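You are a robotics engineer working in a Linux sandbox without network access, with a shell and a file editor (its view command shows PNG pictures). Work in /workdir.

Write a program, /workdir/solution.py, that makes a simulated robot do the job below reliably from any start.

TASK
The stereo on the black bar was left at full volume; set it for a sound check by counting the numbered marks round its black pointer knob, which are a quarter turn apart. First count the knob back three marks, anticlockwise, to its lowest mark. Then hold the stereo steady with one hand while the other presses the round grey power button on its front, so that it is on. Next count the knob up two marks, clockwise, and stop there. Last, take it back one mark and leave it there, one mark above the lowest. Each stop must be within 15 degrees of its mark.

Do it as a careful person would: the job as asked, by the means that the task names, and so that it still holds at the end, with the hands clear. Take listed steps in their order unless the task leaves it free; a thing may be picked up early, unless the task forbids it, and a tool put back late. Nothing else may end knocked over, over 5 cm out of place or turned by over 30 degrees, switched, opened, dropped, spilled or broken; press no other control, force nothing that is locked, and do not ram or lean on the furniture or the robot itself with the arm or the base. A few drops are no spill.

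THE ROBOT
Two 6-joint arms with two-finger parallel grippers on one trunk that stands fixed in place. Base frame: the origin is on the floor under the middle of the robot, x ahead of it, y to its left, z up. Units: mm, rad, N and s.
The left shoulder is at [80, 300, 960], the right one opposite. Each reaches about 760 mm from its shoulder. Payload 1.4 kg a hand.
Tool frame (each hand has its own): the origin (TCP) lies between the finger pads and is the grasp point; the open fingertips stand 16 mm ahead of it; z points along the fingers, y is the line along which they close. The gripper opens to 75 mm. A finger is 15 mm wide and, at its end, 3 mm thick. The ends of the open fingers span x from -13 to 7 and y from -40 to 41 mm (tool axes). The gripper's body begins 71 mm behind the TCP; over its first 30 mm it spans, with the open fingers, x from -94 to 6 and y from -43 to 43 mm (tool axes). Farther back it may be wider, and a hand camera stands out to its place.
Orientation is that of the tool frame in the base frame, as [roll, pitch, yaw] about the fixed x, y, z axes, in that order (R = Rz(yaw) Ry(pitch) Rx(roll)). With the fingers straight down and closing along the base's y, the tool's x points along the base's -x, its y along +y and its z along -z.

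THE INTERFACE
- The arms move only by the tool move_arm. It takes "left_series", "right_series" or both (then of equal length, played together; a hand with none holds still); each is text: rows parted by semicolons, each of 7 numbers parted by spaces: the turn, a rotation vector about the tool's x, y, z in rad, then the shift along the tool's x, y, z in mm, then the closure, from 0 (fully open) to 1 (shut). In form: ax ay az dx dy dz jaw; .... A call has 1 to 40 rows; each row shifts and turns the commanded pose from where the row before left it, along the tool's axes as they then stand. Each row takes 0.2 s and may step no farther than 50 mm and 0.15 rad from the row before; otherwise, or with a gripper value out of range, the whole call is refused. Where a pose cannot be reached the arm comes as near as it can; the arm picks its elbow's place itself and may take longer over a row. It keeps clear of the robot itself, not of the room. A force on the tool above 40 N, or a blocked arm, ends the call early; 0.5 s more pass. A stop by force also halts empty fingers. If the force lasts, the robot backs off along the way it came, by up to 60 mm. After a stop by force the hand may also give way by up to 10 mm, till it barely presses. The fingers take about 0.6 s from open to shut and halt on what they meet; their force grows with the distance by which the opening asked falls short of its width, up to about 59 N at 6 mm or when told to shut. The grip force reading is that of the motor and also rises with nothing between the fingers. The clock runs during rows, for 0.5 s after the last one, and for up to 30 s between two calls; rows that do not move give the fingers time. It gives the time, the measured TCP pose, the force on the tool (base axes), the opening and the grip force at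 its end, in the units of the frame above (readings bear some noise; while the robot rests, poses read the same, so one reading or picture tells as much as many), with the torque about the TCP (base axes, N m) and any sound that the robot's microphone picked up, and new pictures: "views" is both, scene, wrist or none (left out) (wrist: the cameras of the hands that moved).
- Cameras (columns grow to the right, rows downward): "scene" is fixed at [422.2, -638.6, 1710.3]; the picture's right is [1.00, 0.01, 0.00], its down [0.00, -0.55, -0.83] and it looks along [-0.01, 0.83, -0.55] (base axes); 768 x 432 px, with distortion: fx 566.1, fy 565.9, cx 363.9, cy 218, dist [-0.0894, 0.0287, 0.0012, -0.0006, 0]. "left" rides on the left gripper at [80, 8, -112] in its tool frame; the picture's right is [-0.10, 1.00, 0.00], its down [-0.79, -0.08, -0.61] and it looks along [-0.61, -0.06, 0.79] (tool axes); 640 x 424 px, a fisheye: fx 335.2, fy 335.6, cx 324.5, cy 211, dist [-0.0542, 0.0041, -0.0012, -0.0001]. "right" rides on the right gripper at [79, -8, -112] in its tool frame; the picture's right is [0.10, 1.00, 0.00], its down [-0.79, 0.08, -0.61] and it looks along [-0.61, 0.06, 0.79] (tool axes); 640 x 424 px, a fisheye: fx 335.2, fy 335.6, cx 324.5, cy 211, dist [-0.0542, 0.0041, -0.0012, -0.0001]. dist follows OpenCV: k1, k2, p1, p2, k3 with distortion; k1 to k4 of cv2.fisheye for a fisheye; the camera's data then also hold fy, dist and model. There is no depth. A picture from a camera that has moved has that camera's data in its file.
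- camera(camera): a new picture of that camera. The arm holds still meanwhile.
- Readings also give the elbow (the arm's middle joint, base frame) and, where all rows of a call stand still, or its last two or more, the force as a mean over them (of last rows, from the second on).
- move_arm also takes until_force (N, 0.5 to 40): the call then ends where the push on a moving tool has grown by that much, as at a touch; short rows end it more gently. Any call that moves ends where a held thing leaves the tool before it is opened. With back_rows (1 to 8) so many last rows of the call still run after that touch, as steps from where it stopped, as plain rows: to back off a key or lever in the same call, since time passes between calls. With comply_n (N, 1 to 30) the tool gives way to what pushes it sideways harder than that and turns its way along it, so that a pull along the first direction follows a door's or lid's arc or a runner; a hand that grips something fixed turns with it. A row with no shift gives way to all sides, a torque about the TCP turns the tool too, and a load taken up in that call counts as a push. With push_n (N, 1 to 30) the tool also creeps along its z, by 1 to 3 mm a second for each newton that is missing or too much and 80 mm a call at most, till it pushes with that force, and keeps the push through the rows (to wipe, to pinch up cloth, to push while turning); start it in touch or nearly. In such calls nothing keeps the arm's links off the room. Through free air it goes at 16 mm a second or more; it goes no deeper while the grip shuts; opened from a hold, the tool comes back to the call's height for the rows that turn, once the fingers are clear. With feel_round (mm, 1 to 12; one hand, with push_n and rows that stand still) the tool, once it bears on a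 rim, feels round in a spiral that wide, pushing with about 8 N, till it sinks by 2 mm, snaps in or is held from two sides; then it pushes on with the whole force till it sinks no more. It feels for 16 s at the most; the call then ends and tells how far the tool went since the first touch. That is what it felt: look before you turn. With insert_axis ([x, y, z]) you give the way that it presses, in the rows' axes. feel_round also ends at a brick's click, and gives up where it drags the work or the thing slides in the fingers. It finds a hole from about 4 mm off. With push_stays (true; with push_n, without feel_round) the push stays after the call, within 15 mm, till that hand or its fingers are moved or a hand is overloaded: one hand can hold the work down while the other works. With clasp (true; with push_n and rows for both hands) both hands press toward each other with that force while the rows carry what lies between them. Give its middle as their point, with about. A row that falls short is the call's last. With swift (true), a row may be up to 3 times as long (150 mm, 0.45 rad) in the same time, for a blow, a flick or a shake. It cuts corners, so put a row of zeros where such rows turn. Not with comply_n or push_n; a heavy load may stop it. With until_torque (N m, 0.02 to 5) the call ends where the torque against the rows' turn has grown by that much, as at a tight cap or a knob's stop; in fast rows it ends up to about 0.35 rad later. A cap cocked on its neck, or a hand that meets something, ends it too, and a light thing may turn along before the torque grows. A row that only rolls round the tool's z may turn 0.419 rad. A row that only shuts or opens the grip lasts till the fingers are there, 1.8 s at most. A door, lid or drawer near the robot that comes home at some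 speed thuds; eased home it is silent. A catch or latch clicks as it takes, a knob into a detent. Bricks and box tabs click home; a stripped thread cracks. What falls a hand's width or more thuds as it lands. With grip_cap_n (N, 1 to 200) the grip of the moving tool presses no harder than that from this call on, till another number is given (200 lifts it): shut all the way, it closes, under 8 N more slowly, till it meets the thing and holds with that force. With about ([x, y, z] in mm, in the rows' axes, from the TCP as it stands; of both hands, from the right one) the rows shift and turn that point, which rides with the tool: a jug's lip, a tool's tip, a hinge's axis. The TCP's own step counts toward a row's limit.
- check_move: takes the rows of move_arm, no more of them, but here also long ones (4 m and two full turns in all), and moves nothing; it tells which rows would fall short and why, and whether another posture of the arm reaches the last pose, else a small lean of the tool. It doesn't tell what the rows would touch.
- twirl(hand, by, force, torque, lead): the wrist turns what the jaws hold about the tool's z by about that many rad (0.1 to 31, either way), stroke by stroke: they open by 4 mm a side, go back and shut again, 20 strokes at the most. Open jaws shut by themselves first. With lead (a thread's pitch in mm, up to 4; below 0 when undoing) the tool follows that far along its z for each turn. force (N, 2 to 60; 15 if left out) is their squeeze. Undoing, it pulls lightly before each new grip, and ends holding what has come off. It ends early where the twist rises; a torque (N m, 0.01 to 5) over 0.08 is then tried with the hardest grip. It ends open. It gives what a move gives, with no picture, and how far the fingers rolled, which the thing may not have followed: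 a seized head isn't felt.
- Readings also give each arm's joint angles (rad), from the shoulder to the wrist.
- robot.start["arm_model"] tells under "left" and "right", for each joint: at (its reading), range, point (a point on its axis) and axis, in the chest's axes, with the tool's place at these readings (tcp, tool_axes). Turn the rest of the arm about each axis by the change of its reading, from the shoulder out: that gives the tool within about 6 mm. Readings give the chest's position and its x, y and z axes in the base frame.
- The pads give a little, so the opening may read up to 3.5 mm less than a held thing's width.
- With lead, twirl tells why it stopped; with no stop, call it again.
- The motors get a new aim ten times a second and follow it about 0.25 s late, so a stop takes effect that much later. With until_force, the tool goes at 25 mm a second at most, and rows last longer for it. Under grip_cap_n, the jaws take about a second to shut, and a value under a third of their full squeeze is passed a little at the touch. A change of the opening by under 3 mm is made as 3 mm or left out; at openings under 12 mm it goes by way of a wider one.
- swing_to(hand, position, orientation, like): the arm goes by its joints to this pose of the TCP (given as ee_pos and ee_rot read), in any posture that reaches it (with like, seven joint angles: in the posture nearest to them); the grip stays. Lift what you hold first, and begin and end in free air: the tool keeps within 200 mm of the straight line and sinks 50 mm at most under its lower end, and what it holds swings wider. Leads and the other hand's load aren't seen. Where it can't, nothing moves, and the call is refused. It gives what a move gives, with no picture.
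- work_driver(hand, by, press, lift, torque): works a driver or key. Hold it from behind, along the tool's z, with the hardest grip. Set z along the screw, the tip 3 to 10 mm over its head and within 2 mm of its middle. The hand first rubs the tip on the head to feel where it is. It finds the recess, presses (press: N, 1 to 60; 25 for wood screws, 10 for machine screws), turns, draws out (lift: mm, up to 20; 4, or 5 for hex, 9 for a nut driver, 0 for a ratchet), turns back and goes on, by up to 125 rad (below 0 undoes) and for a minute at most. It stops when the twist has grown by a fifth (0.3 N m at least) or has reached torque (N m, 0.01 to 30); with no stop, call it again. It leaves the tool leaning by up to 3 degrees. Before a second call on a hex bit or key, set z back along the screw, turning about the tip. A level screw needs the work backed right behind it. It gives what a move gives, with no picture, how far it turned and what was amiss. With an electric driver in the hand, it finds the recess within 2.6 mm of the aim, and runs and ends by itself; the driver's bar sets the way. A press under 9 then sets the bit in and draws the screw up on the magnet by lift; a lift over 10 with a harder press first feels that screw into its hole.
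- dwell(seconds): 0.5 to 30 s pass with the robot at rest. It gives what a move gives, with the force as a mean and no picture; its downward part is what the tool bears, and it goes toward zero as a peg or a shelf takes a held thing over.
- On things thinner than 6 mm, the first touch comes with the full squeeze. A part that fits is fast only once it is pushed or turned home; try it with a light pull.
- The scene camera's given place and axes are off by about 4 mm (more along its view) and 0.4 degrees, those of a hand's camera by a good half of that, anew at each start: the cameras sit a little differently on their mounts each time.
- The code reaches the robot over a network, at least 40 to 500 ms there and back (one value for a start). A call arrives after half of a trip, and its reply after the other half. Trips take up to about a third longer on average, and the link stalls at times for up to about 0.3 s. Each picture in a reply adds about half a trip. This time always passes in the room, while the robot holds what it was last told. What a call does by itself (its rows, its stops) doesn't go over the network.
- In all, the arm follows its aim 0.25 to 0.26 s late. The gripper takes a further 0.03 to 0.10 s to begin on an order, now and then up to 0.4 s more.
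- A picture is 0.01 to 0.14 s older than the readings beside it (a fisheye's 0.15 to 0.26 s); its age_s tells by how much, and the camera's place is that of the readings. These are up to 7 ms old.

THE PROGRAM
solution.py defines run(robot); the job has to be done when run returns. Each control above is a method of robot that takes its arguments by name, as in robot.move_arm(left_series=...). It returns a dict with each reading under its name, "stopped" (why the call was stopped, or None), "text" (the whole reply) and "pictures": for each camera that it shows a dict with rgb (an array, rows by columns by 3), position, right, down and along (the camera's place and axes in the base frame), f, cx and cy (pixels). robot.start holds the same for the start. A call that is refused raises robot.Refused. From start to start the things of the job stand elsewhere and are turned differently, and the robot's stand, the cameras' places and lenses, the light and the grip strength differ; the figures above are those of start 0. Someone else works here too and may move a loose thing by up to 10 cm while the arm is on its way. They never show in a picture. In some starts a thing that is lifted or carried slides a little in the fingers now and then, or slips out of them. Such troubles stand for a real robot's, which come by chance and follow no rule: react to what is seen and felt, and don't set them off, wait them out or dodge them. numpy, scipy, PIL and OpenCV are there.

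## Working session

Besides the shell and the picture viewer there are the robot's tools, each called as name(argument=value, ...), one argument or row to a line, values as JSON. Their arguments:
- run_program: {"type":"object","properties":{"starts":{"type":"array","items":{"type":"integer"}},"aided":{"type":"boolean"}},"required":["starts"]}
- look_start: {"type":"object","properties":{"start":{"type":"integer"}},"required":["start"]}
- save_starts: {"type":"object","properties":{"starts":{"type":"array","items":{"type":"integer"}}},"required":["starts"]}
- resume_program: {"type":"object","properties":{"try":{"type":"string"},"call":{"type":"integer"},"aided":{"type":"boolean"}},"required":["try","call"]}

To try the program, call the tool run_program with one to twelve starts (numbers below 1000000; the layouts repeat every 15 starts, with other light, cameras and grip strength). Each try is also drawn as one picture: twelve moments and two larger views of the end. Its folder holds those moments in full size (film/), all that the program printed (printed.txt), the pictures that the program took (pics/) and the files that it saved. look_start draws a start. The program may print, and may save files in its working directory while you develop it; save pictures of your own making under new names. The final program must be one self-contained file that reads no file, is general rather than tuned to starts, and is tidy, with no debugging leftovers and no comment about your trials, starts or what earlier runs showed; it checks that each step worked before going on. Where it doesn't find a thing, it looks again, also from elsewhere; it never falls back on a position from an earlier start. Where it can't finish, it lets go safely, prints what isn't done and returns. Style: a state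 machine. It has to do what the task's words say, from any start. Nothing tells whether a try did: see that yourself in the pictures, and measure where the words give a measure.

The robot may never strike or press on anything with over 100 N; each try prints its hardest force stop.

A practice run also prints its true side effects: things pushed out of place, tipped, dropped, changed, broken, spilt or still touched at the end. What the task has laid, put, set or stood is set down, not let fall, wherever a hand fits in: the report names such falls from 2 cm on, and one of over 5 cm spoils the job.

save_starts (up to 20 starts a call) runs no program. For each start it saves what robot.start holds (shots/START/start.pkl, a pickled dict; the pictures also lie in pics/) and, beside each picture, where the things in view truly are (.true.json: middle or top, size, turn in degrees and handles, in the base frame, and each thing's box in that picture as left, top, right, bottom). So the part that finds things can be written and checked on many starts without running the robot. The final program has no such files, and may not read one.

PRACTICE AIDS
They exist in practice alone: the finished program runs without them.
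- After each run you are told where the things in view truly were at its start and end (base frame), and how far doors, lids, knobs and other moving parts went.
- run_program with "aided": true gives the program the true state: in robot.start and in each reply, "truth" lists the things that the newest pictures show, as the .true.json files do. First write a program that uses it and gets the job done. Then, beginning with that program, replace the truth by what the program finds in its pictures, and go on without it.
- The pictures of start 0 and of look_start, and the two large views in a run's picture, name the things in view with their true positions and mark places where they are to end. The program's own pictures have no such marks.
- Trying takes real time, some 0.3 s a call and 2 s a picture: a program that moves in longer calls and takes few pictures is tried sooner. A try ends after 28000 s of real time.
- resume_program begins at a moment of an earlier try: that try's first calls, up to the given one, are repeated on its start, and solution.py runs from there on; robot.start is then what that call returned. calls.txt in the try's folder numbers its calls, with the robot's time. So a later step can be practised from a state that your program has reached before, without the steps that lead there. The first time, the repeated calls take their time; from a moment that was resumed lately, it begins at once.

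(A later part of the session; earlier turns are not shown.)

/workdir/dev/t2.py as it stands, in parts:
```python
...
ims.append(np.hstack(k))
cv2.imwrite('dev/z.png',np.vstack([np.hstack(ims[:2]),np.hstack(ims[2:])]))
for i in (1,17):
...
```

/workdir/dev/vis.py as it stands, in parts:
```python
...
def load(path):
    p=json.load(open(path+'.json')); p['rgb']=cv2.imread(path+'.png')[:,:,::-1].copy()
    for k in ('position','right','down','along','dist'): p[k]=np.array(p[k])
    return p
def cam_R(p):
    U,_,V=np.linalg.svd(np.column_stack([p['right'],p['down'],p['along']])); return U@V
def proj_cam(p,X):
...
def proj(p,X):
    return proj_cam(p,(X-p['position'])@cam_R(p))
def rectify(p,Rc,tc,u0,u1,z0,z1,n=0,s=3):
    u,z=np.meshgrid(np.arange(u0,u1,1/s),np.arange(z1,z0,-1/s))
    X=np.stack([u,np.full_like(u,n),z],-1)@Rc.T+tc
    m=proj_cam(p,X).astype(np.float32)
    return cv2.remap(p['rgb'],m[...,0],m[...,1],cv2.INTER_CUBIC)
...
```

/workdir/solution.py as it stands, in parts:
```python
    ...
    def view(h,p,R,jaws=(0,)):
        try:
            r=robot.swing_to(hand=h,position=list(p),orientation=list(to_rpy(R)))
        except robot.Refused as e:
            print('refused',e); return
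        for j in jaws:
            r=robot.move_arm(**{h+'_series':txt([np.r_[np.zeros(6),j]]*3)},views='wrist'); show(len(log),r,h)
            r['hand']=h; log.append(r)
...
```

```bash
cd /workdir; cat > dev/fitpanel.py <<'EOF'
import sys,pickle,glob; sys.path.insert(0,'dev')
from vis import *
from scipy.optimize import least_squares
from scipy.ndimage import map_coordinates
def rotv(v): return Rot.from_rotvec(v).as_matrix()
names='pu0 pu1 pz0 pz1 du0 du1 dz0 dz1 dh kr kh gw gz gh'.split()
par0=np.array([-196,196,-53,48,-65,45,11,35,0.5,20,4,15,7,7.])
def rect(u0,u1,z0,z1,h,pol,step,ch,ref):
    out=[]
    nu=max(2,int(ref[0]/step)); nz=max(2,int(ref[1]/step))
    for t in (np.arange(nu)+.5)/nu:
        u=u0+2+(u1-u0-4)*t; out+=[(u,z0,0,-1,h,pol,ch),(u,z1,0,1,h,pol,ch)]
    for t in (np.arange(nz)+.5)/nz:
        z=z0+2+(z1-z0-4)*t; out+=[(u0,z,-1,0,h,pol,ch),(u1,z,1,0,h,pol,ch)]
    return out
def model(q):
    S=rect(*q[:4],0,-1,10,0,(390,100))+rect(*q[4:9],1,5,0,(110,24))
    for a in np.radians(np.arange(0,360,10)):
        if abs(np.sin(a+np.pi/4))>0.45:
            S.append((145+q[9]*np.cos(a),-2+q[9]*np.sin(a),np.cos(a),np.sin(a),q[10],1,0))
    S+=rect(-40-q[11],-40+q[11],-27-q[12],-27+q[12],q[13],-1,5,1,(30,14))
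    return np.array(S)
def pts(S,Rc,tc):
    eye=-Rc.T@tc
    out=(eye[0]-S[:,0])*S[:,2]+(eye[2]-S[:,1])*S[:,3]
    X=np.column_stack([S[:,0],np.where(out>0,0,-S[:,4]),S[:,1]])
    return X,np.column_stack([S[:,2],0*out,S[:,3]])
def prep(p):
    rgb=p['rgb'].astype(np.float32)
    p['ch']=[cv2.GaussianBlur(rgb.mean(2),(0,0),0.8),cv2.GaussianBlur(3*(rgb[...,1]-(rgb[...,0]+rgb[...,2])/2),(0,0),0.8)]
    p['log']=np.log(cv2.GaussianBlur(rgb.mean(2),(0,0),1)+8)
    m=np.ones(rgb.shape[:2],np.uint8)
    if 'w' in p:
        w=p['w']; R=p['Rt']; 
        for sg in (1,-1):
            P=np.array([[9,-2,19],[9,5,19],[-4,-2,19],[14,29,-55],[14,29,-75],[-35,-2,-70],[14,-2,-70]],float); P[:,1]=sg*(P[:,1]+w/2)
            cv2.fillConvexPoly(m,cv2.convexHull(proj(p,P@R.T+p['pt']).astype(np.int32)),0)
        m[305:]=0; m=cv2.erode(m,np.ones((9,9)))
    m[:6]=m[-6:]=0; m[:,:6]=m[:,-6:]=0
    p['mask']=m
def look(im,uv):
    return im[np.clip(uv[...,1].round().astype(int),0,im.shape[0]-1),np.clip(uv[...,0].round().astype(int),0,im.shape[1]-1)]
def coarse(p,S,Rc,tc,span):
    S=S[S[:,6]==0]; X,Nn=pts(S,Rc,tc)
    a=np.radians(np.arange(-span,span+.01,span/10)); g=np.stack(np.meshgrid(a,a,a[::2]*0.8),-1).reshape(-1,3)
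    D=Rot.from_rotvec(g).as_matrix()
    A=proj_cam(p,np.einsum('kij,nj->kni',D,(X+3*Nn)@Rc.T+tc)); B=proj_cam(p,np.einsum('kij,nj->kni',D,(X-3*Nn)@Rc.T+tc))
    sc=(np.tanh((look(p['log'],A)-look(p['log'],B))*S[:,5]/0.6)*look(p['mask'],A)*look(p['mask'],B)).sum(1)
    k=sc.argmax(); return D[k]@Rc,D[k]@tc
def measure(p,S,Rc,tc,L):
    X,Nn=pts(S,Rc,tc); T=np.cross(Nn,[0,1,0])
    uv=proj_cam(p,X@Rc.T+tc); t=proj_cam(p,(X+T)@Rc.T+tc)-uv; t/=np.linalg.norm(t,axis=1)[:,None]
    n=t[:,::-1]*[1,-1]; n*=np.sign(((proj_cam(p,(X+Nn)@Rc.T+tc)-uv)*n).sum(1))[:,None]
    s=np.arange(-L-1,L+1.01,0.5)
    G=uv[:,None,None]+n[:,None,None]*s[None,:,None,None]+t[:,None,None]*np.array([-1,0,1.])[None,None,:,None]
    pr=np.where(S[:,6,None]==0,*[map_coordinates(c,[G[...,1],G[...,0]],order=1,mode='nearest').mean(2) for c in p['ch']])
    g=(pr[:,2:]-pr[:,:-2])*S[:,5,None]; s=s[1:-1]
    k=g[:,1:-1].argmax(1)+1; i=np.arange(len(k)); a,b,c=g[i,k-1],g[i,k],g[i,k+1]
    ok=(b>=a)&(b>=c)&(b>3)&(look(p['mask'],uv)>0)
    d=s[k]+0.5*0.5*(a-c)/np.minimum(a-2*b+c,-1e-6)
    return ok,uv+n*d[:,None],n
def resid(p,S,Rc,tc,m):
    ok,q,n=m; X,_=pts(S,Rc,tc)
    return ((proj_cam(p,X@Rc.T+tc)-q)*n).sum(1)[ok]
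def refine(p,S,Rc,tc):
    for L in (5,3,2):
        m=measure(p,S,Rc,tc,L)
        x=least_squares(lambda x:np.r_[resid(p,S,Rc@rotv(x[:3]/200),tc+x[3:],m),x*0.05],np.zeros(6),loss='cauchy',f_scale=L/4).x
        Rc,tc=Rc@rotv(x[:3]/200),tc+x[3:]
    return Rc,tc,m
if __name__=='__main__':
    V=[]
    yaw=np.radians(-83.05); Rs=Rot.from_euler('z',yaw).as_matrix(); ts=np.array([741,34,1097])+Rs@[0,-130,0]
    for f in ('runs/002_start4/log.pkl','runs/003_start19/log.pkl'):
        for r in pickle.load(open(f,'rb')):
            h=r.get('hand','right'); p=r['pictures'][h]; p['w']=r[h+'_width']; p['pt']=np.array(r[h+'_ee_pos']); p['Rt']=Rot.from_euler('xyz',r[h+'_ee_rot']).as_matrix()
            prep(p); Rc0=cam_R(p).T@Rs; tc0=cam_R(p).T@(ts-p['position'])
            Rc,tc=coarse(p,model(par0),Rc0,tc0,7); Rc,tc,m=refine(p,model(par0),Rc,tc)
            e=resid(p,model(par0),Rc,tc,m)
            print(len(V),h,len(e),np.median(abs(e)).round(2),np.degrees(Rot.from_matrix(Rs@Rc.T@Rc0@Rs.T).as_rotvec()).round(1),(Rs@(-Rc.T@tc+Rc0.T@tc0)).round(1))
            V.append([p,Rc,tc,m])
    par=par0.copy()
    for it in range(3):
        def f(x):
            q=x[:14]; S=model(q)
            return np.concatenate([resid(p,S,Rc@rotv(x[14+6*i:17+6*i]/200),tc+x[17+6*i:20+6*i],m) for i,(p,Rc,tc,m) in enumerate(V)]+[[(q[0]+q[1])*3],(q-par0)*0.05])
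        x=least_squares(f,np.r_[par,np.zeros(6*len(V))],loss='cauchy',f_scale=0.5,max_nfev=8).x
        par=x[:14]; print(dict(zip(names,par.round(2).tolist())))
        for i,v in enumerate(V):
            v[1]=v[1]@rotv(x[14+6*i:17+6*i]/200); v[2]=v[2]+x[17+6*i:20+6*i]; v[3]=measure(v[0],model(par),v[1],v[2],2)
    print([np.median(abs(resid(p,model(par),Rc,tc,m))).round(2).item() for p,Rc,tc,m in V])
    pickle.dump((V,par),open('dev/V.pkl','wb'))
EOF
time python3 dev/fitpanel.py
```

```text
0 right 134 0.29 [ 1.9  3.8 -3.7] [-8.1 12.1  8.6]
1 right 103 0.32 [ 2.  -0.8 -2.2] [ -3.6   5.9 -15.8]
2 right 107 0.33 [ 1.8  3.3 -3.2] [-5.6  8.2  4.9]
3 right 139 0.17 [ 2.   4.7 -2.8] [-5.2  7.9  9.5]
4 right 132 0.23 [ 2.   5.3 -2.5] [-3.4  9.2  9. ]
5 right 119 0.13 [ 2.5  6.8 -2.3] [-1.3  5.6 14.8]
6 right 39 0.22 [ 2.2  2.3 -2.9] [-2.2  8.8 -2.7]
7 right 132 0.21 [ 2.9  3.2 -0.6] [-4.9  5.9 -3.2]
8 right 139 0.25 [ 1.5  5.7 -2.6] [-1.7  8.  16.3]
9 right 85 0.17 [ 1.5  4.9 -2.1] [0.7 3.  9.1]
10 right 84 0.18 [ 1.5  3.4 -2.8] [-2.   3.1  4.8]
11 right 107 0.23 [ 1.4  6.3 -1.6] [ 2.5  4.4 13.3]
12 right 111 0.14 [ 1.5  4.4 -2.3] [-0.7  8.3  7.4]
13 right 119 0.21 [ 1.5  4.3 -2.3] [-1.4  8.7  6.9]
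14 right 81 0.14 [ 1.4  4.5 -2.2] [-0.1  3.2  7.5]
15 right 126 0.17 [ 1.6  4.9 -2.3] [-0.8  7.1 10.3]
16 right 98 0.16 [ 1.5  5.1 -2.8] [-7.3  4.1  2.8]
17 right 121 0.17 [ 1.6  5.  -2.2] [-1.2  7.3 10.4]
18 right 77 0.16 [ 1.3  1.1 -1.4] [4.3 4.2 3.2]
19 right 49 0.2 [ 3.1  2.8 -0.8] [ 5.  -1.4  6. ]
20 right 113 0.37 [ 3.7  2.1 -1.4] [3.2 5.7 1.8]
21 right 70 0.14 [ 2.8  0.7 -1.8] [ -0.2   9.1 -11.2]
22 right 56 0.21 [ 2.   4.8 -0.6] [ 4.   0.4 -1.4]
23 right 133 0.16 [ 1.6  4.4 -2.5] [-3.5  8.6 11.7]
24 left 146 0.41 [-1.8 -1.4  0.4] [-16.4 -10.6  21.8]
25 left 121 0.34 [-1.7 -2.4 -0.2] [-16.5  -6.8  13.9]
26 left 127 0.26 [-1.7 -2.5 -0.4] [-17.   -3.8  13.2]
27 left 135 0.24 [-1.6 -2.7 -0.1] [-18.   -4.9  13. ]
28 left 140 0.22 [-1.5 -3.1 -0. ] [-17.9  -5.1  11.9]
29 left 144 0.22 [-1.6 -2.7 -0.1] [-17.7  -4.3  13.1]
30 left 122 0.33 [-1.7 -2.3 -0.2] [-16.2  -6.9  14.2]
31 left 133 0.18 [-1.4 -1.3 -0.5] [-15.4   2.6  19. ]
32 left 145 0.21 [-1.7 -0.3 -0.8] [-12.7  -2.6  21.8]
33 left 146 0.38 [-1.5  0.3 -1.2] [-16.6   0.9  26.5]
34 left 144 0.35 [-0.4 -7.5 -0.2] [-10.6  -2.    0.8]
35 left 110 0.16 [ 0.3 -4.4  0.3] [-16.5   1.8  14.9]
36 left 149 0.45 [-1.8 -1.4  0.4] [-16.2 -11.2  22. ]
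{'pu0': -196.39, 'pu1': 195.77, 'pz0': -52.91, 'pz1': 47.84, 'du0': -65.29, 'du1': 44.86, 'dz0': 10.8, 'dz1': 36.23, 'dh': 0.54, 'kr': 20.07, 'kh': 4.29, 'gw': 15.23, 'gz': 6.7, 'gh': 7.1}
{'pu0': -197.5, 'pu1': 194.58, 'pz0': -51.72, 'pz1': 47.46, 'du0': -66.23, 'du1': 43.35, 'dz0': 10.41, 'dz1': 36.06, 'dh': -0.04, 'kr': 19.75, 'kh': 4.44, 'gw': 14.91, 'gz': 6.79, 'gh': 4.49}
{'pu0': -197.17, 'pu1': 194.53, 'pz0': -51.68, 'pz1': 47.37, 'du0': -66.15, 'du1': 43.65, 'dz0': 10.38, 'dz1': 35.99, 'dh': -0.08, 'kr': 19.68, 'kh': 4.73, 'gw': 14.03, 'gz': 6.79, 'gh': 4.56}
[0.14, 0.25, 0.1, 0.14, 0.17, 0.07, 0.14, 0.2, 0.14, 0.09, 0.15, 0.1, 0.11, 0.11, 0.13, 0.17, 0.11, 0.13, 0.2, 0.1, 0.13, 0.13, 0.09, 0.14, 0.17, 0.12, 0.12, 0.13, 0.12, 0.12, 0.14, 0.15, 0.1, 0.14, 0.13, 0.14, 0.16]
real	0m19.687s
user	0m21.939s
sys	0m1.113s
```

```bash
cd /workdir; cat > dev/t4.py <<'EOF'
import sys,pickle; sys.path.insert(0,'dev')
from fitpanel import *
V,par=pickle.load(open('dev/V.pkl','rb'))
def tile(i,u,z,n,half=30,s=5):
    p,Rc,tc,m=V[i]
    im=rectify(p,Rc,tc,u-half,u+half,z-half,z+half,n,s); im=(255*(im/255.)**0.6).astype(np.uint8)
    c=half*s; cv2.line(im,(c,0),(c,2*c),(255,0,0)); cv2.line(im,(0,c),(2*c,c),(255,0,0))
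    for k in range(-half,half,5): cv2.line(im,(c+k*s,c-3),(c+k*s,c+3),(255,0,0)); cv2.line(im,(c-3,c+k*s),(c+3,c+k*s),(255,0,0))
    cv2.putText(im,f'{i} n={n}',(5,15),0,0.5,(255,255,0)); return im
rows=[np.hstack([tile(i,145,-2,n) for i in (4,16,18,19,21,22)]) for n in (-22,-25)]
rows+=[np.hstack([tile(i,-160,-12,n) for i in (31,29,35,24,1,13)]) for n in (-7,)]
rows+=[np.hstack([tile(i,-40,-27,n) for i in (31,29,35,24,2,13)]) for n in (-7,)]
cv2.imwrite('dev/z.png',np.vstack(rows)[:,:,::-1])
EOF
python3 dev/t4.py
```

```text
(no output)
```

View /workdir/dev/z.png

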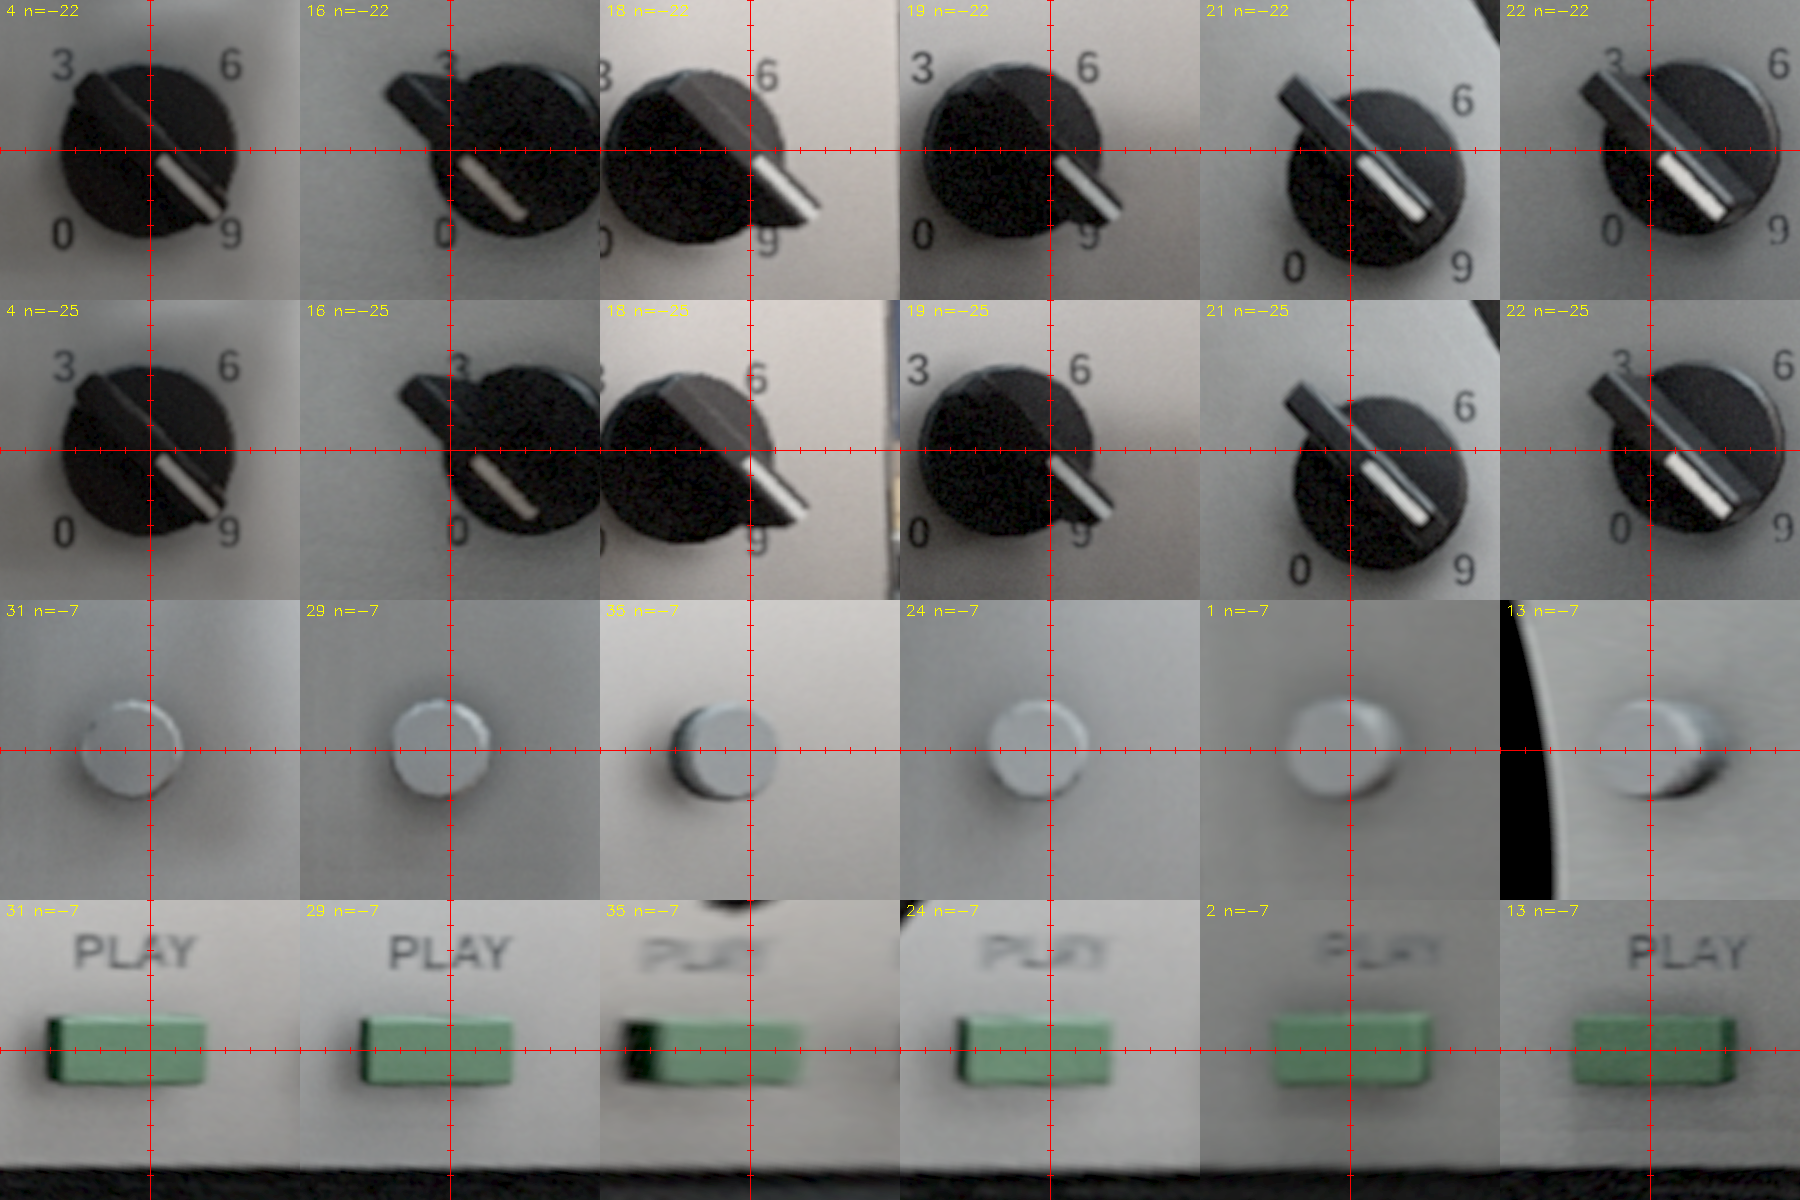

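```bash
cd /workdir; mkdir -p src; cat > src/10_head.py <<'EOF'
"""Sets a stereo for a sound check: volume down, power on, two marks up, one back.

The stereo's front panel is found with a model of its edges. Its frame has
x to the right along the front, y into the stereo and z up, with the origin
in the middle of the front. Knob angles are clockwise from straight up, as
seen from the front. Lengths are in mm.
"""
from itertools import product

import cv2
import numpy as np
from scipy.ndimage import map_coordinates, maximum_filter
from scipy.optimize import least_squares
from scipy.spatial.transform import Rotation

HANDS = ("left", "right")
X, Y, Z = np.eye(3)

# The stereo, in the frame of its panel. Rectangles are left, right, bottom, top.
PANEL = (-194.4, 194.2, -51.3, 47.0)
DISPLAY = (-64.5, 44.5, 10.3, 35.7)
PLAY_KEY = (-54.5, -25.5, -33.6, -20.2)
KEY_HEIGHT = 6.0
POWER_BUTTON = np.array([-160.0, -6.5, -12.0])
KNOB = np.array([145.0, 0.0, -2.0])
KNOB_RADIUS, KNOB_DISC_HEIGHT = 19.5, 4.7
RIDGE_HEIGHT, RIDGE_WIDTH = 22.0, 7.0
STEREO_TOP, STEREO_FOOT = 52.0, -62.0
MARKS = np.radians([-135.0, -45.0, 45.0, 135.0])


class Failed(Exception):
    """A step could not be done."""


# ---------------------------------------------------------------- geometry

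def turn(vector):
    return Rotation.from_rotvec(vector).as_matrix()


def turn_vector(matrix):
    return Rotation.from_matrix(matrix).as_rotvec()


def unit(vector):
    return vector / np.linalg.norm(vector, axis=-1, keepdims=True)


def wrap(angle):
    return (angle + np.pi) % (2 * np.pi) - np.pi


def square_up(columns):
    left, _, right = np.linalg.svd(np.column_stack(columns))
    return left @ right


class Pose:
    """A rigid transform."""

    def __init__(self, R=np.eye(3), p=np.zeros(3)):
        self.R, self.p = R, np.asarray(p, float)

    def __matmul__(self, other):
        return Pose(self.R @ other.R, self.R @ other.p + self.p)

    def __call__(self, points):
        return np.asarray(points) @ self.R.T + self.p

    def inverse(self):
        return Pose(self.R.T, -self.R.T @ self.p)

    def shifted(self, vector):
        return Pose(self.R, self.p + vector)

    def turned(self, vector, about):
        R = turn(vector)
        return Pose(R @ self.R, about + R @ (self.p - about))


def tool_pose(reading, hand):
    R = Rotation.from_euler("xyz", reading[hand + "_ee_rot"]).as_matrix()
    return Pose(R, reading[hand + "_ee_pos"])


EOF
cat > src/20_vision.py <<'EOF'
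# ------------------------------------------------------------------ vision

# Hull of one finger in the tool frame; y counts outward from its pad.
FINGER_HULL = np.array([[10, -2, 19], [10, 6, 19], [-5, -2, 19], [15, 30, -52],
                        [15, 30, -75], [-35, -2, -70], [15, -2, -70]], float)


class View:
    """A picture with its lens; a hand's own gripper is masked out."""

    def __init__(self, picture, tool=None, opening=0.0):
        self.lens = picture
        self.camera = Pose(square_up([picture[k] for k in ("right", "down", "along")]),
                           picture["position"])
        self.tool, self.opening = tool, opening
        self.rgb = cv2.GaussianBlur(picture["rgb"].astype(np.float32), (0, 0), 0.8)
        self.grey = self.rgb.mean(axis=2)
        self.green = 3 * self.rgb[..., 1] - 1.5 * (self.rgb[..., 0] + self.rgb[..., 2])
        self.shade = np.log(self.grey + 8)
        self.free = np.zeros(self.grey.shape, np.uint8)
        self.free[4:-4, 4:-4] = 1
        if tool is not None:
            self.mount = tool.inverse() @ self.camera
            self.mask_gripper()

    def mask_gripper(self):
        to_camera = self.mount.inverse()
        body = [(x, y, z) for x in (8, -30) for y in (-45, 0, 45) for z in (-62, -100)]
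        parts = [(FINGER_HULL + Y * self.opening / 2) * (1, side, 1) for side in (1, -1)]
        for part in parts + [body]:
            hull = cv2.convexHull(self.project(to_camera(part)).astype(np.int32))
            cv2.fillConvexPoly(self.free, hull, 0)
        self.free = cv2.erode(self.free, np.ones((7, 7)))

    def project(self, points):
        """Pixels of points given in the camera's frame."""
        lens, d = self.lens, self.lens["dist"]
        x, y, z = np.moveaxis(points, -1, 0)
        if lens["model"] == "fisheye":
            radius = np.hypot(x, y) + 1e-9
            angle = np.minimum(np.arctan2(radius, z), 1.5)
            a = angle * angle
            scale = angle * (1 + a * (d[0] + a * (d[1] + a * (d[2] + a * d[3])))) / radius
            x, y = x * scale, y * scale
        else:
            z = np.maximum(z, 0.5 * np.hypot(x, y) + 1e-9)
            x, y = x / z, y / z
            a = x * x + y * y
            scale = 1 + a * (d[0] + a * (d[1] + a * d[4]))
            x, y = (x * scale + 2 * d[2] * x * y + d[3] * (a + 2 * x * x),
                    y * scale + 2 * d[3] * x * y + d[2] * (a + 2 * y * y))
        return np.stack([lens["f"] * x + lens["cx"], lens["fy"] * y + lens["cy"]], axis=-1)

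    def ray(self, pixel):
        """Direction of a pixel in the camera's frame."""
        fit = least_squares(lambda v: self.project(np.r_[v, 1.0]) - pixel, np.zeros(2))
        return unit(np.r_[fit.x, 1.0])

    @staticmethod
    def nearest(image, pixels):
        at = np.rint(pixels).astype(int)
        return image[np.clip(at[..., 1], 0, image.shape[0] - 1),
                     np.clip(at[..., 0], 0, image.shape[1] - 1)]

    @staticmethod
    def sample(image, pixels):
        return map_coordinates(image, [pixels[..., 1], pixels[..., 0]], order=1, mode="nearest")

    def find_edges(self, image, points, along, brighter, reach):
        """Searches across model edges (camera frame) for the steepest rise.

        Gives the pixels found, the edges' normals and the rise there (0: none).
        """
        pixels = self.project(points)
        tangent = unit(self.project(points + along) - pixels)
        normal = tangent[:, ::-1] * (1, -1)
        normal *= np.sign(((self.project(points + brighter) - pixels) * normal).sum(1))[:, None]
        steps = np.arange(-reach - 1, reach + 1.01, 0.5)
        line = pixels[:, None] + normal[:, None] * steps[:, None]
        profile = sum(self.sample(image, line + k * tangent[:, None]) for k in (-1, 0, 1)) / 3
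        rise = profile[:, 2:] - profile[:, :-2]
        best = rise[:, 1:-1].argmax(axis=1) + 1
        before, peak, after = (rise[np.arange(len(best)), best + k] for k in (-1, 0, 1))
        offset = steps[best + 1] + 0.25 * (before - after) / np.minimum(before - 2 * peak + after, -1e-6)
        is_peak = (peak >= before) & (peak >= after)
        return pixels + normal * (offset * is_peak)[:, None], normal, peak * is_peak


def rectangle_edges(rectangle, step):
    """Rows of x, z and the outward normal along a rectangle."""
    left, right, bottom, top = rectangle
    rows = []
    for x in np.linspace(left + 3, right - 3, int((right - left) / step) + 1):
        rows += [(x, bottom, 0, -1), (x, top, 0, 1)]
    for z in np.linspace(bottom + 3, top - 3, int((top - bottom) / step * 1.5) + 1):
        rows += [(left, z, -1, 0), (right, z, 1, 0)]
    return np.array(rows)


class PanelModel:
    """The edges on the stereo's front: outline, display, knob and green key."""

    OUTLINE, SCREEN, DISC, KEY = range(4)

    def __init__(self):
        angles = np.radians(np.arange(0, 360, 9))
        rim = np.column_stack([np.sin(angles), np.cos(angles)])
        parts = [rectangle_edges(PANEL, 10), rectangle_edges(DISPLAY, 6),
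                 np.hstack([KNOB[::2] + KNOB_RADIUS * rim, rim]), rectangle_edges(PLAY_KEY, 6)]
        rows = np.vstack(parts)
        self.part = np.concatenate([np.full(len(part), k) for k, part in enumerate(parts)])
        self.points = np.outer(rows[:, 0], X) + np.outer(rows[:, 1], Z)
        self.outward = np.outer(rows[:, 2], X) + np.outer(rows[:, 3], Z)
        self.height = np.array([0, 0, KNOB_DISC_HEIGHT, KEY_HEIGHT])[self.part]
        self.brighter = self.outward * np.array([-1, 1, 1, -1])[self.part, None]

    def silhouette(self, seen):
        """The edge points for a camera that has the panel at pose `seen`."""
        far_side = ((seen.inverse().p - self.points) * self.outward).sum(axis=1) < 0
        return self.points - np.outer(self.height * far_side, Y)

    def score(self, view, rotations, positions, band):
        """How well each of many panel poses (camera frame) matches the picture."""
        use = np.flatnonzero(self.part != self.KEY)[::2]
        step = self.brighter[use] * band
        pixels = [view.project(np.einsum("kij,nj->kni", rotations, self.points[use] + side)
                               + positions[:, None]) for side in (step, -step)]
        contrast = view.nearest(view.shade, pixels[0]) - view.nearest(view.shade, pixels[1])
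        free = view.nearest(view.free, pixels[0]) * view.nearest(view.free, pixels[1])
        return (np.tanh(contrast / 0.5) * free).mean(axis=1)

    def edges(self, view, seen, reach):
        points = self.silhouette(seen)
        arguments = (seen(points), np.cross(self.outward, Y) @ seen.R.T, self.brighter @ seen.R.T, reach)
        pixels, normals, rise = view.find_edges(view.grey, *arguments)
        key = self.part == self.KEY
        pixels[key], _, rise[key] = (found[key] for found in view.find_edges(view.green, *arguments))
        visible = view.nearest(view.free, view.project(seen(points))) > 0
        return points, pixels, normals, visible, visible & (rise > 2)

    def refine(self, view, seen, expected, lean):
        """Fits the pose to the edges. `lean` is the likely error of `expected`'s axes."""
        for reach in (5, 4, 3, 2, 2):
            points, pixels, normals, visible, found = self.edges(view, seen, reach)

            def moved(x, base=seen):
                return Pose(turn(x[:3] / 200) @ base.R, base.p + x[3:])

            def misses(pose):
                return ((view.project(pose(points)) - pixels) * normals).sum(axis=1)

            def residual(x):
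                pose = moved(x)
                miss = misses(pose)[found] / (reach / 5)
                robust = np.sign(miss) * np.sqrt(np.log1p(miss * miss))
                return np.r_[robust, turn_vector(expected.R.T @ pose.R) / lean, 0.02 * x]

            seen = moved(least_squares(residual, np.zeros(6), max_nfev=12).x)
        return Sighting(view, seen, self.part, visible, found & (np.abs(misses(seen)) < 0.8))

    def search(self, view):
        """Looks for the panel anywhere within the robot's reach, starting from green spots."""
        greenness = cv2.GaussianBlur((view.rgb[..., 1] - view.rgb[..., ::2].max(axis=2))
                                     / (view.grey + 30), (0, 0), 1.0) * view.free
        rows, columns = np.nonzero((greenness == maximum_filter(greenness, 25)) & (greenness > 0.03))
        key = np.array([np.mean(PLAY_KEY[:2]), -KEY_HEIGHT, np.mean(PLAY_KEY[2:])])
        rolls = (0.0,) if view.tool is None else np.radians([-6, -3, 0, 3, 6])
        guesses = []
        for k in np.argsort(-greenness[rows, columns])[:12]:
            ray = view.ray(np.array([columns[k], rows[k]]))
            spots = np.outer(np.geomspace(100, 2500, 110), ray)
            room = view.camera(spots)
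            spots = spots[(np.abs(room - (600, 0, 1050)) < (450, 650, 350)).all(axis=1)]
            if not len(spots):
                continue
            axes = np.array([turn(ray * roll) @ view.camera.R.T @ turn(Z * yaw)
                             for yaw in np.radians(np.arange(-170, -9, 2.5)) for roll in rolls])
            axes = axes[axes[:, :, 1] @ ray > 0.1]
            if not len(axes):
                continue
            rotations = np.repeat(axes, len(spots), axis=0)
            positions = np.tile(spots, (len(axes), 1)) - rotations @ key
            scores = self.score(view, rotations, positions, 5.0)
            guesses.append((scores.max(), Pose(rotations[scores.argmax()], positions[scores.argmax()])))
        guesses.sort(key=lambda guess: -guess[0])
        lean = np.radians([1.0, 1.5, 10.0] if view.tool is None else [4.0, 4.0, 10.0])
        return best_of([self.refine(view, pose, pose, lean) for _, pose in guesses[:3]])

    def track(self, view, expected, span):
        """Finds the panel near the expected pose; the camera may be turned by up to `span`."""
        grid = np.linspace(-span, span, 2 * int(np.ceil(span / 0.014)) + 1)
        turns = turn(np.array(list(product(grid, grid, 0.8 * grid[::2]))))
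        rotations = np.tile(turns @ expected.R, (3, 1, 1))
        positions = np.vstack([turns @ (expected.p + depth * expected.R[:, 1]) for depth in (-12, 0, 12)])
        scores = self.score(view, rotations, positions, 3.0)
        start = Pose(rotations[scores.argmax()], positions[scores.argmax()])
        return best_of([self.refine(view, pose, expected, np.radians(3.0)) for pose in (start, expected)])


class Sighting:
    """The panel as fitted in one picture."""

    def __init__(self, view, seen, part, visible, matched):
        self.view, self.seen = view, seen
        self.matches = int(matched.sum())
        self.share = self.matches / max(int(visible.sum()), 1)
        inner = part != PanelModel.OUTLINE
        self.good = (self.matches >= 45 and self.share > 0.55 and matched[inner].sum() >= 10
                     and matched[inner].sum() > 0.4 * visible[inner].sum())

    def patch(self, image, points):
        """Values of an image at panel points, and which of them are in plain view."""
        pixels = self.view.project(self.seen(points))
        return self.view.sample(image, pixels), self.view.nearest(self.view.free, pixels) > 0


def best_of(sightings):
    return max((s for s in sightings if s.good), key=lambda s: s.matches, default=None)


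EOF
cat > dev/build.sh <<'EOF'
#!/bin/bash
cd /workdir; cat src/[0-9]*.py > dev/lib.py
EOF
chmod +x dev/build.sh; dev/build.sh
cat > dev/common.py <<'EOF'
import sys,pickle,json,time; sys.path.insert(0,'/workdir/dev')
from lib import *
def truth(s):
    T={}
    for c in ('scene','left','right'):
        for t in json.load(open(f'/workdir/shots/{s}/pics/000_{c}.true.json'))['things']: T[t['name']]=t
    return T
def true_panel(T):
    K=np.array(T['stereo volume knob']['pivot']); ax=unit(np.array(T['stereo volume knob']['axis']))
    st=T['stereo']; R=turn(Z*np.radians(st['yaw']))
    return Pose(R,K-R@KNOB)
def start(s): return pickle.load(open(f'/workdir/shots/{s}/start.pkl','rb'))
EOF
cat > dev/t5.py <<'EOF'
from common import *
import os
M=PanelModel(); out={}
for s in sorted(int(x) for x in os.listdir('/workdir/shots')):
    d=start(s); v=View(d['pictures']['scene']); t=time.time(); g=M.search(v); T=truth(s)
    if g is None: print(s,'none'); continue
    P=v.camera@g.seen; out[s]=(P.R,P.p)
    if 'stereo volume knob' not in T: print(s,'no truth',g.matches); continue
    Q=true_panel(T)
    print(s,g.matches,round(g.share,2),(Q.inverse()(P(KNOB))-KNOB).round(1),np.degrees(turn_vector(Q.R.T@P.R)).round(1),round(time.time()-t,1))
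pickle.dump(out,open('/workdir/dev/scene_fits.pkl','wb'))
EOF
cd dev; python3 t5.py
```

```text
0 207 0.95 [ 0.8 -1.3 -3.8] [-0.  -0.3  0.3] 0.5
1 205 0.94 [ 1.2  3.1 -2.2] [ 0.5 -0.4  0.6] 0.3
2 198 0.91 [-9.   1.4 -0.7] [ 1.4 -0.2  0. ] 0.3
3 203 0.93 [-9.   2.5 -5.9] [0.4 0.1 0.2] 0.4
4 202 0.93 [ 6.3 -2.7 -8.1] [ 0.3 -0.2 -0.6] 0.5
5 200 0.92 [-11.7   4.8  -2.7] [ 0.3  0.3 -0.3] 0.3
6 206 0.94 [ 4.  9. -6.] [0.2 0.1 0. ] 0.4
7 183 0.84 [-1.7 -5.  -7.1] [ 0.  -0.1 -0.5] 0.4
8 212 0.97 [-0.7 -0.4 -7.9] [0.9 0.7 1.2] 0.6
9 200 0.92 [ 4.6  2.8 -3.7] [ 0.4 -0.7 -0.1] 0.3
10 203 0.93 [-3.8 -2.8  4.7] [ 0.7  0.1 -0.3] 0.4
11 205 0.94 [-0.2  0.2  1.2] [0.2 0.  0.5] 0.4
12 none
13 188 0.86 [ 4.  -9.9  1.6] [ 0.4 -0.6 -0.8] 0.4
14 205 0.94 [ 1.6 -2.  -0.2] [-0.  -0.4 -0.1] 0.4
15 212 0.97 [ 3.  -1.7  7.2] [ 0.  -0.2  0.4] 0.4
16 205 0.94 [ 3.1 -2.8  4.1] [ 0.7 -0.4  0.2] 0.4
17 195 0.89 [-0.9  3.2 -5. ] [ 1.2 -0.5  0. ] 0.6
18 203 0.93 [ 0.8 -4.2  3.8] [-0.   0.  -0.4] 0.4
19 207 0.95 [13.9 12.5  2.7] [ 0.9 -0.5 -0.2] 0.5
```

save_starts(
  starts=[20,21,22,23,24,25,26,27,28,29,30,31,32,33,34,35,36,37,38,39],
)

```text
shots/20: start.pkl, pics/000_scene.true.json, pics/000_right.true.json, pics/000_left.true.json
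shots/21: start.pkl, pics/000_scene.true.json, pics/000_right.true.json, pics/000_left.true.json
shots/22: start.pkl, pics/000_scene.true.json, pics/000_right.true.json, pics/000_left.true.json
shots/23: start.pkl, pics/000_scene.true.json, pics/000_right.true.json, pics/000_left.true.json
shots/24: start.pkl, pics/000_scene.true.json, pics/000_right.true.json, pics/000_left.true.json
shots/25: start.pkl, pics/000_scene.true.json, pics/000_right.true.json, pics/000_left.true.json
shots/26: start.pkl, pics/000_scene.true.json, pics/000_right.true.json, pics/000_left.true.json
shots/27: start.pkl, pics/000_scene.true.json, pics/000_right.true.json, pics/000_left.true.json
shots/28: start.pkl, pics/000_scene.true.json, pics/000_right.true.json, pics/000_left.true.json
shots/29: start.pkl, pics/000_scene.true.json, pics/000_right.true.json, pics/000_left.true.json
shots/30: start.pkl, pics/000_scene.true.json, pics/000_right.true.json, pics/000_left.true.json
shots/31: start.pkl, pics/000_scene.true.json, pics/000_right.true.json, pics/000_left.true.json
shots/32: start.pkl, pics/000_scene.true.json, pics/000_right.true.json, pics/000_left.true.json
shots/33: start.pkl, pics/000_scene.true.json, pics/000_right.true.json, pics/000_left.true.json
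shots/34: start.pkl, pics/000_scene.true.json, pics/000_right.true.json, pics/000_left.true.json
shots/35: start.pkl, pics/000_scene.true.json, pics/000_right.true.json, pics/000_left.true.json
shots/36: start.pkl, pics/000_scene.true.json, pics/000_right.true.json, pics/000_left.true.json
shots/37: start.pkl, pics/000_scene.true.json, pics/000_right.true.json, pics/000_left.true.json
shots/38: start.pkl, pics/000_scene.true.json, pics/000_right.true.json, pics/000_left.true.json
shots/39: start.pkl, pics/000_scene.true.json, pics/000_right.true.json, pics/000_left.true.json
```

save_starts(
  starts=[40,41,42,43,44,45,46,47,48,49,50,51,52,53,54,55,56,57,58,59],
)

```text
shots/40: start.pkl, pics/000_scene.true.json, pics/000_right.true.json, pics/000_left.true.json
shots/41: start.pkl, pics/000_scene.true.json, pics/000_right.true.json, pics/000_left.true.json
shots/42: start.pkl, pics/000_scene.true.json, pics/000_right.true.json, pics/000_left.true.json
shots/43: start.pkl, pics/000_scene.true.json, pics/000_right.true.json, pics/000_left.true.json
shots/44: start.pkl, pics/000_scene.true.json, pics/000_right.true.json, pics/000_left.true.json
shots/45: start.pkl, pics/000_scene.true.json, pics/000_right.true.json, pics/000_left.true.json
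shots/46: start.pkl, pics/000_scene.true.json, pics/000_right.true.json, pics/000_left.true.json
shots/47: start.pkl, pics/000_scene.true.json, pics/000_right.true.json, pics/000_left.true.json
shots/48: start.pkl, pics/000_scene.true.json, pics/000_right.true.json, pics/000_left.true.json
shots/49: start.pkl, pics/000_scene.true.json, pics/000_right.true.json, pics/000_left.true.json
shots/50: start.pkl, pics/000_scene.true.json, pics/000_right.true.json, pics/000_left.true.json
shots/51: start.pkl, pics/000_scene.true.json, pics/000_right.true.json, pics/000_left.true.json
shots/52: start.pkl, pics/000_scene.true.json, pics/000_right.true.json, pics/000_left.true.json
shots/53: start.pkl, pics/000_scene.true.json, pics/000_right.true.json, pics/000_left.true.json
shots/54: start.pkl, pics/000_scene.true.json, pics/000_right.true.json, pics/000_left.true.json
shots/55: start.pkl, pics/000_scene.true.json, pics/000_right.true.json, pics/000_left.true.json
shots/56: start.pkl, pics/000_scene.true.json, pics/000_right.true.json, pics/000_left.true.json
shots/57: start.pkl, pics/000_scene.true.json, pics/000_right.true.json, pics/000_left.true.json
shots/58: start.pkl, pics/000_scene.true.json, pics/000_right.true.json, pics/000_left.true.json
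shots/59: start.pkl, pics/000_scene.true.json, pics/000_right.true.json, pics/000_left.true.json
```

```bash
cd /workdir/dev; python3 t5.py | tail -40; cat > t6.py <<'EOF'
from common import *
F=pickle.load(open('scene_fits.pkl','rb'))
ims=[]
for s in list(range(12))+[27,13,14]+[15,21,22,24,26]:
    d=start(s); v=View(d['pictures']['scene']); P=Pose(*F[s])
    P=Pose(turn(Z*np.arctan2(P.R[1,0],P.R[0,0])),P.p)
    u,n=np.meshgrid(np.arange(-350,350,1.6),np.arange(100,-400,-1.6))
    pts=np.stack([u,n,0*u+STEREO_FOOT],-1)
    px=v.project((v.camera.inverse()@P)(pts)).astype(np.float32)
    im=cv2.remap(d['pictures']['scene']['rgb'],px[...,0],px[...,1],cv2.INTER_LINEAR)
    im=(255*np.clip(im/150.,0,1)**0.6).astype(np.uint8); cv2.putText(im,str(s),(5,20),0,0.7,(255,255,0))
    for k in range(0,-400,-50): y=int((100-k)/1.6); cv2.line(im,(0,y),(10,y),(255,255,0))
    ims.append(im)
cv2.imwrite('z.png',np.vstack([np.hstack(ims[i:i+4]) for i in range(0,20,4)])[:,:,::-1])
EOF
python3 t6.py
```

```text
20 178 0.82 [ 9.8 -7.4  6.8] [ 0.2 -0.1 -0.8] 0.5
21 205 0.94 [-1.   6.7 -5.8] [ 0.3  0.8 -0.1] 0.4
22 162 0.74 [-4.1 -0.1 -1. ] [ 0.6 -0.2 -0.1] 0.2
23 207 0.95 [1.5 4.  0.2] [0.3 0.1 0.4] 0.3
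24 198 0.91 [ 1.4 -4.2  6.5] [-0.   0.1  0.2] 0.2
25 205 0.94 [ 0.9  1.4 -1.9] [ 0.6 -0.1  0.3] 0.4
26 197 0.9 [2.8 9.1 5.2] [ 0.6 -0.1  0.2] 0.3
27 none
28 204 0.94 [ 1.5 -0.5  4.7] [-0.2  0.1 -0.6] 0.5
29 212 0.97 [11.1  2.7  1.9] [-0.1 -0.5 -0.3] 0.5
30 208 0.95 [-2.6  6.3 -2.8] [ 0.1 -0.2  0.1] 0.3
31 212 0.97 [1.7 1.4 5.3] [ 0.8 -0.3  0.2] 0.3
32 200 0.92 [-0.9 -0.6  1.1] [ 1.5 -1.1 -0.1] 0.2
33 201 0.92 [ 1.8 -0.7  5.2] [ 0.4 -0.  -0. ] 0.2
34 198 0.91 [-4.9  1.6 -8.4] [0.4 0.5 0.2] 0.1
35 191 0.88 [ -4.2  -0.3 -12.6] [ 0.1 -0.1  0. ] 0.2
36 208 0.95 [-0.9 -6.4  1.9] [ 0.8  0.5 -0.3] 0.4
37 184 0.84 [-6.  -7.3 -2.2] [0.7 0.1 0.2] 0.2
38 208 0.95 [-0.2 -3.8 -5.1] [0.  0.6 0.5] 0.3
39 201 0.92 [-5.9  0.3  6.5] [ 0.4 -0.2 -0.2] 0.2
40 208 0.95 [-5.7 -2.3  9.3] [0.5 0.2 0.1] 0.3
41 198 0.91 [ 8.3 -3.2  4.4] [ 1.1 -0.2  0.3] 0.3
42 173 0.79 [0.2 4.5 1.1] [0.6 0.5 0. ] 0.2
43 203 0.93 [  9.  -15.2   5.2] [-0.1 -0.6 -0. ] 0.2
44 207 0.95 [ 9.8 -5.5 -0.2] [-0.4  0.1 -0.5] 0.4
45 199 0.91 [ 6.3 -1.2  4.1] [-0.   0.   0.5] 0.2
46 204 0.94 [ -0.    1.  -15.3] [-0.1  0.3  0.8] 0.2
47 200 0.92 [ 1.1 -7.5 10.3] [ 1.  -0.5  0.1] 0.5
48 199 0.91 [  4.9 -18.2  10.2] [ 0.2 -0.5 -0.2] 0.2
49 201 0.92 [ 5.2 -2.9  2.9] [ 0.6 -0.4 -0.4] 0.4
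50 203 0.93 [-5.2 -4.2  4.1] [-0.   0.1 -0.7] 0.3
51 205 0.94 [3.  2.1 1.9] [ 0.1  0.3 -0.3] 0.3
52 194 0.89 [ 3.2  8.3 -0.8] [ 0.7  0.2 -0.4] 0.4
53 202 0.93 [-2.3 19.1 -3.6] [0.7 0.3 0.3] 0.2
54 200 0.92 [-2.1  0.1  1.5] [ 0.  -0.   0.5] 0.3
55 193 0.89 [-8.1 -2.   1.5] [0.  0.5 0.1] 0.4
56 190 0.87 [-11.4  -1.3   3.3] [ 0.6 -0.   0. ] 0.3
57 171 0.78 [-29.   16.8   0.4] [0.8 1.1 0.9] 0.3
58 203 0.93 [-6.   6.   1.4] [ 0.9 -0.4 -0.1] 0.3
59 191 0.88 [ 7.7 -1.   1.6] [-0.  -0.  -0.2] 0.2Traceback (most recent call last):
  File "/workdir/dev/t6.py", line 5, in <module>
    d=start(s); v=View(d['pictures']['scene']); P=Pose(*F[s])
                                                        ~^^^
KeyError: 27
```

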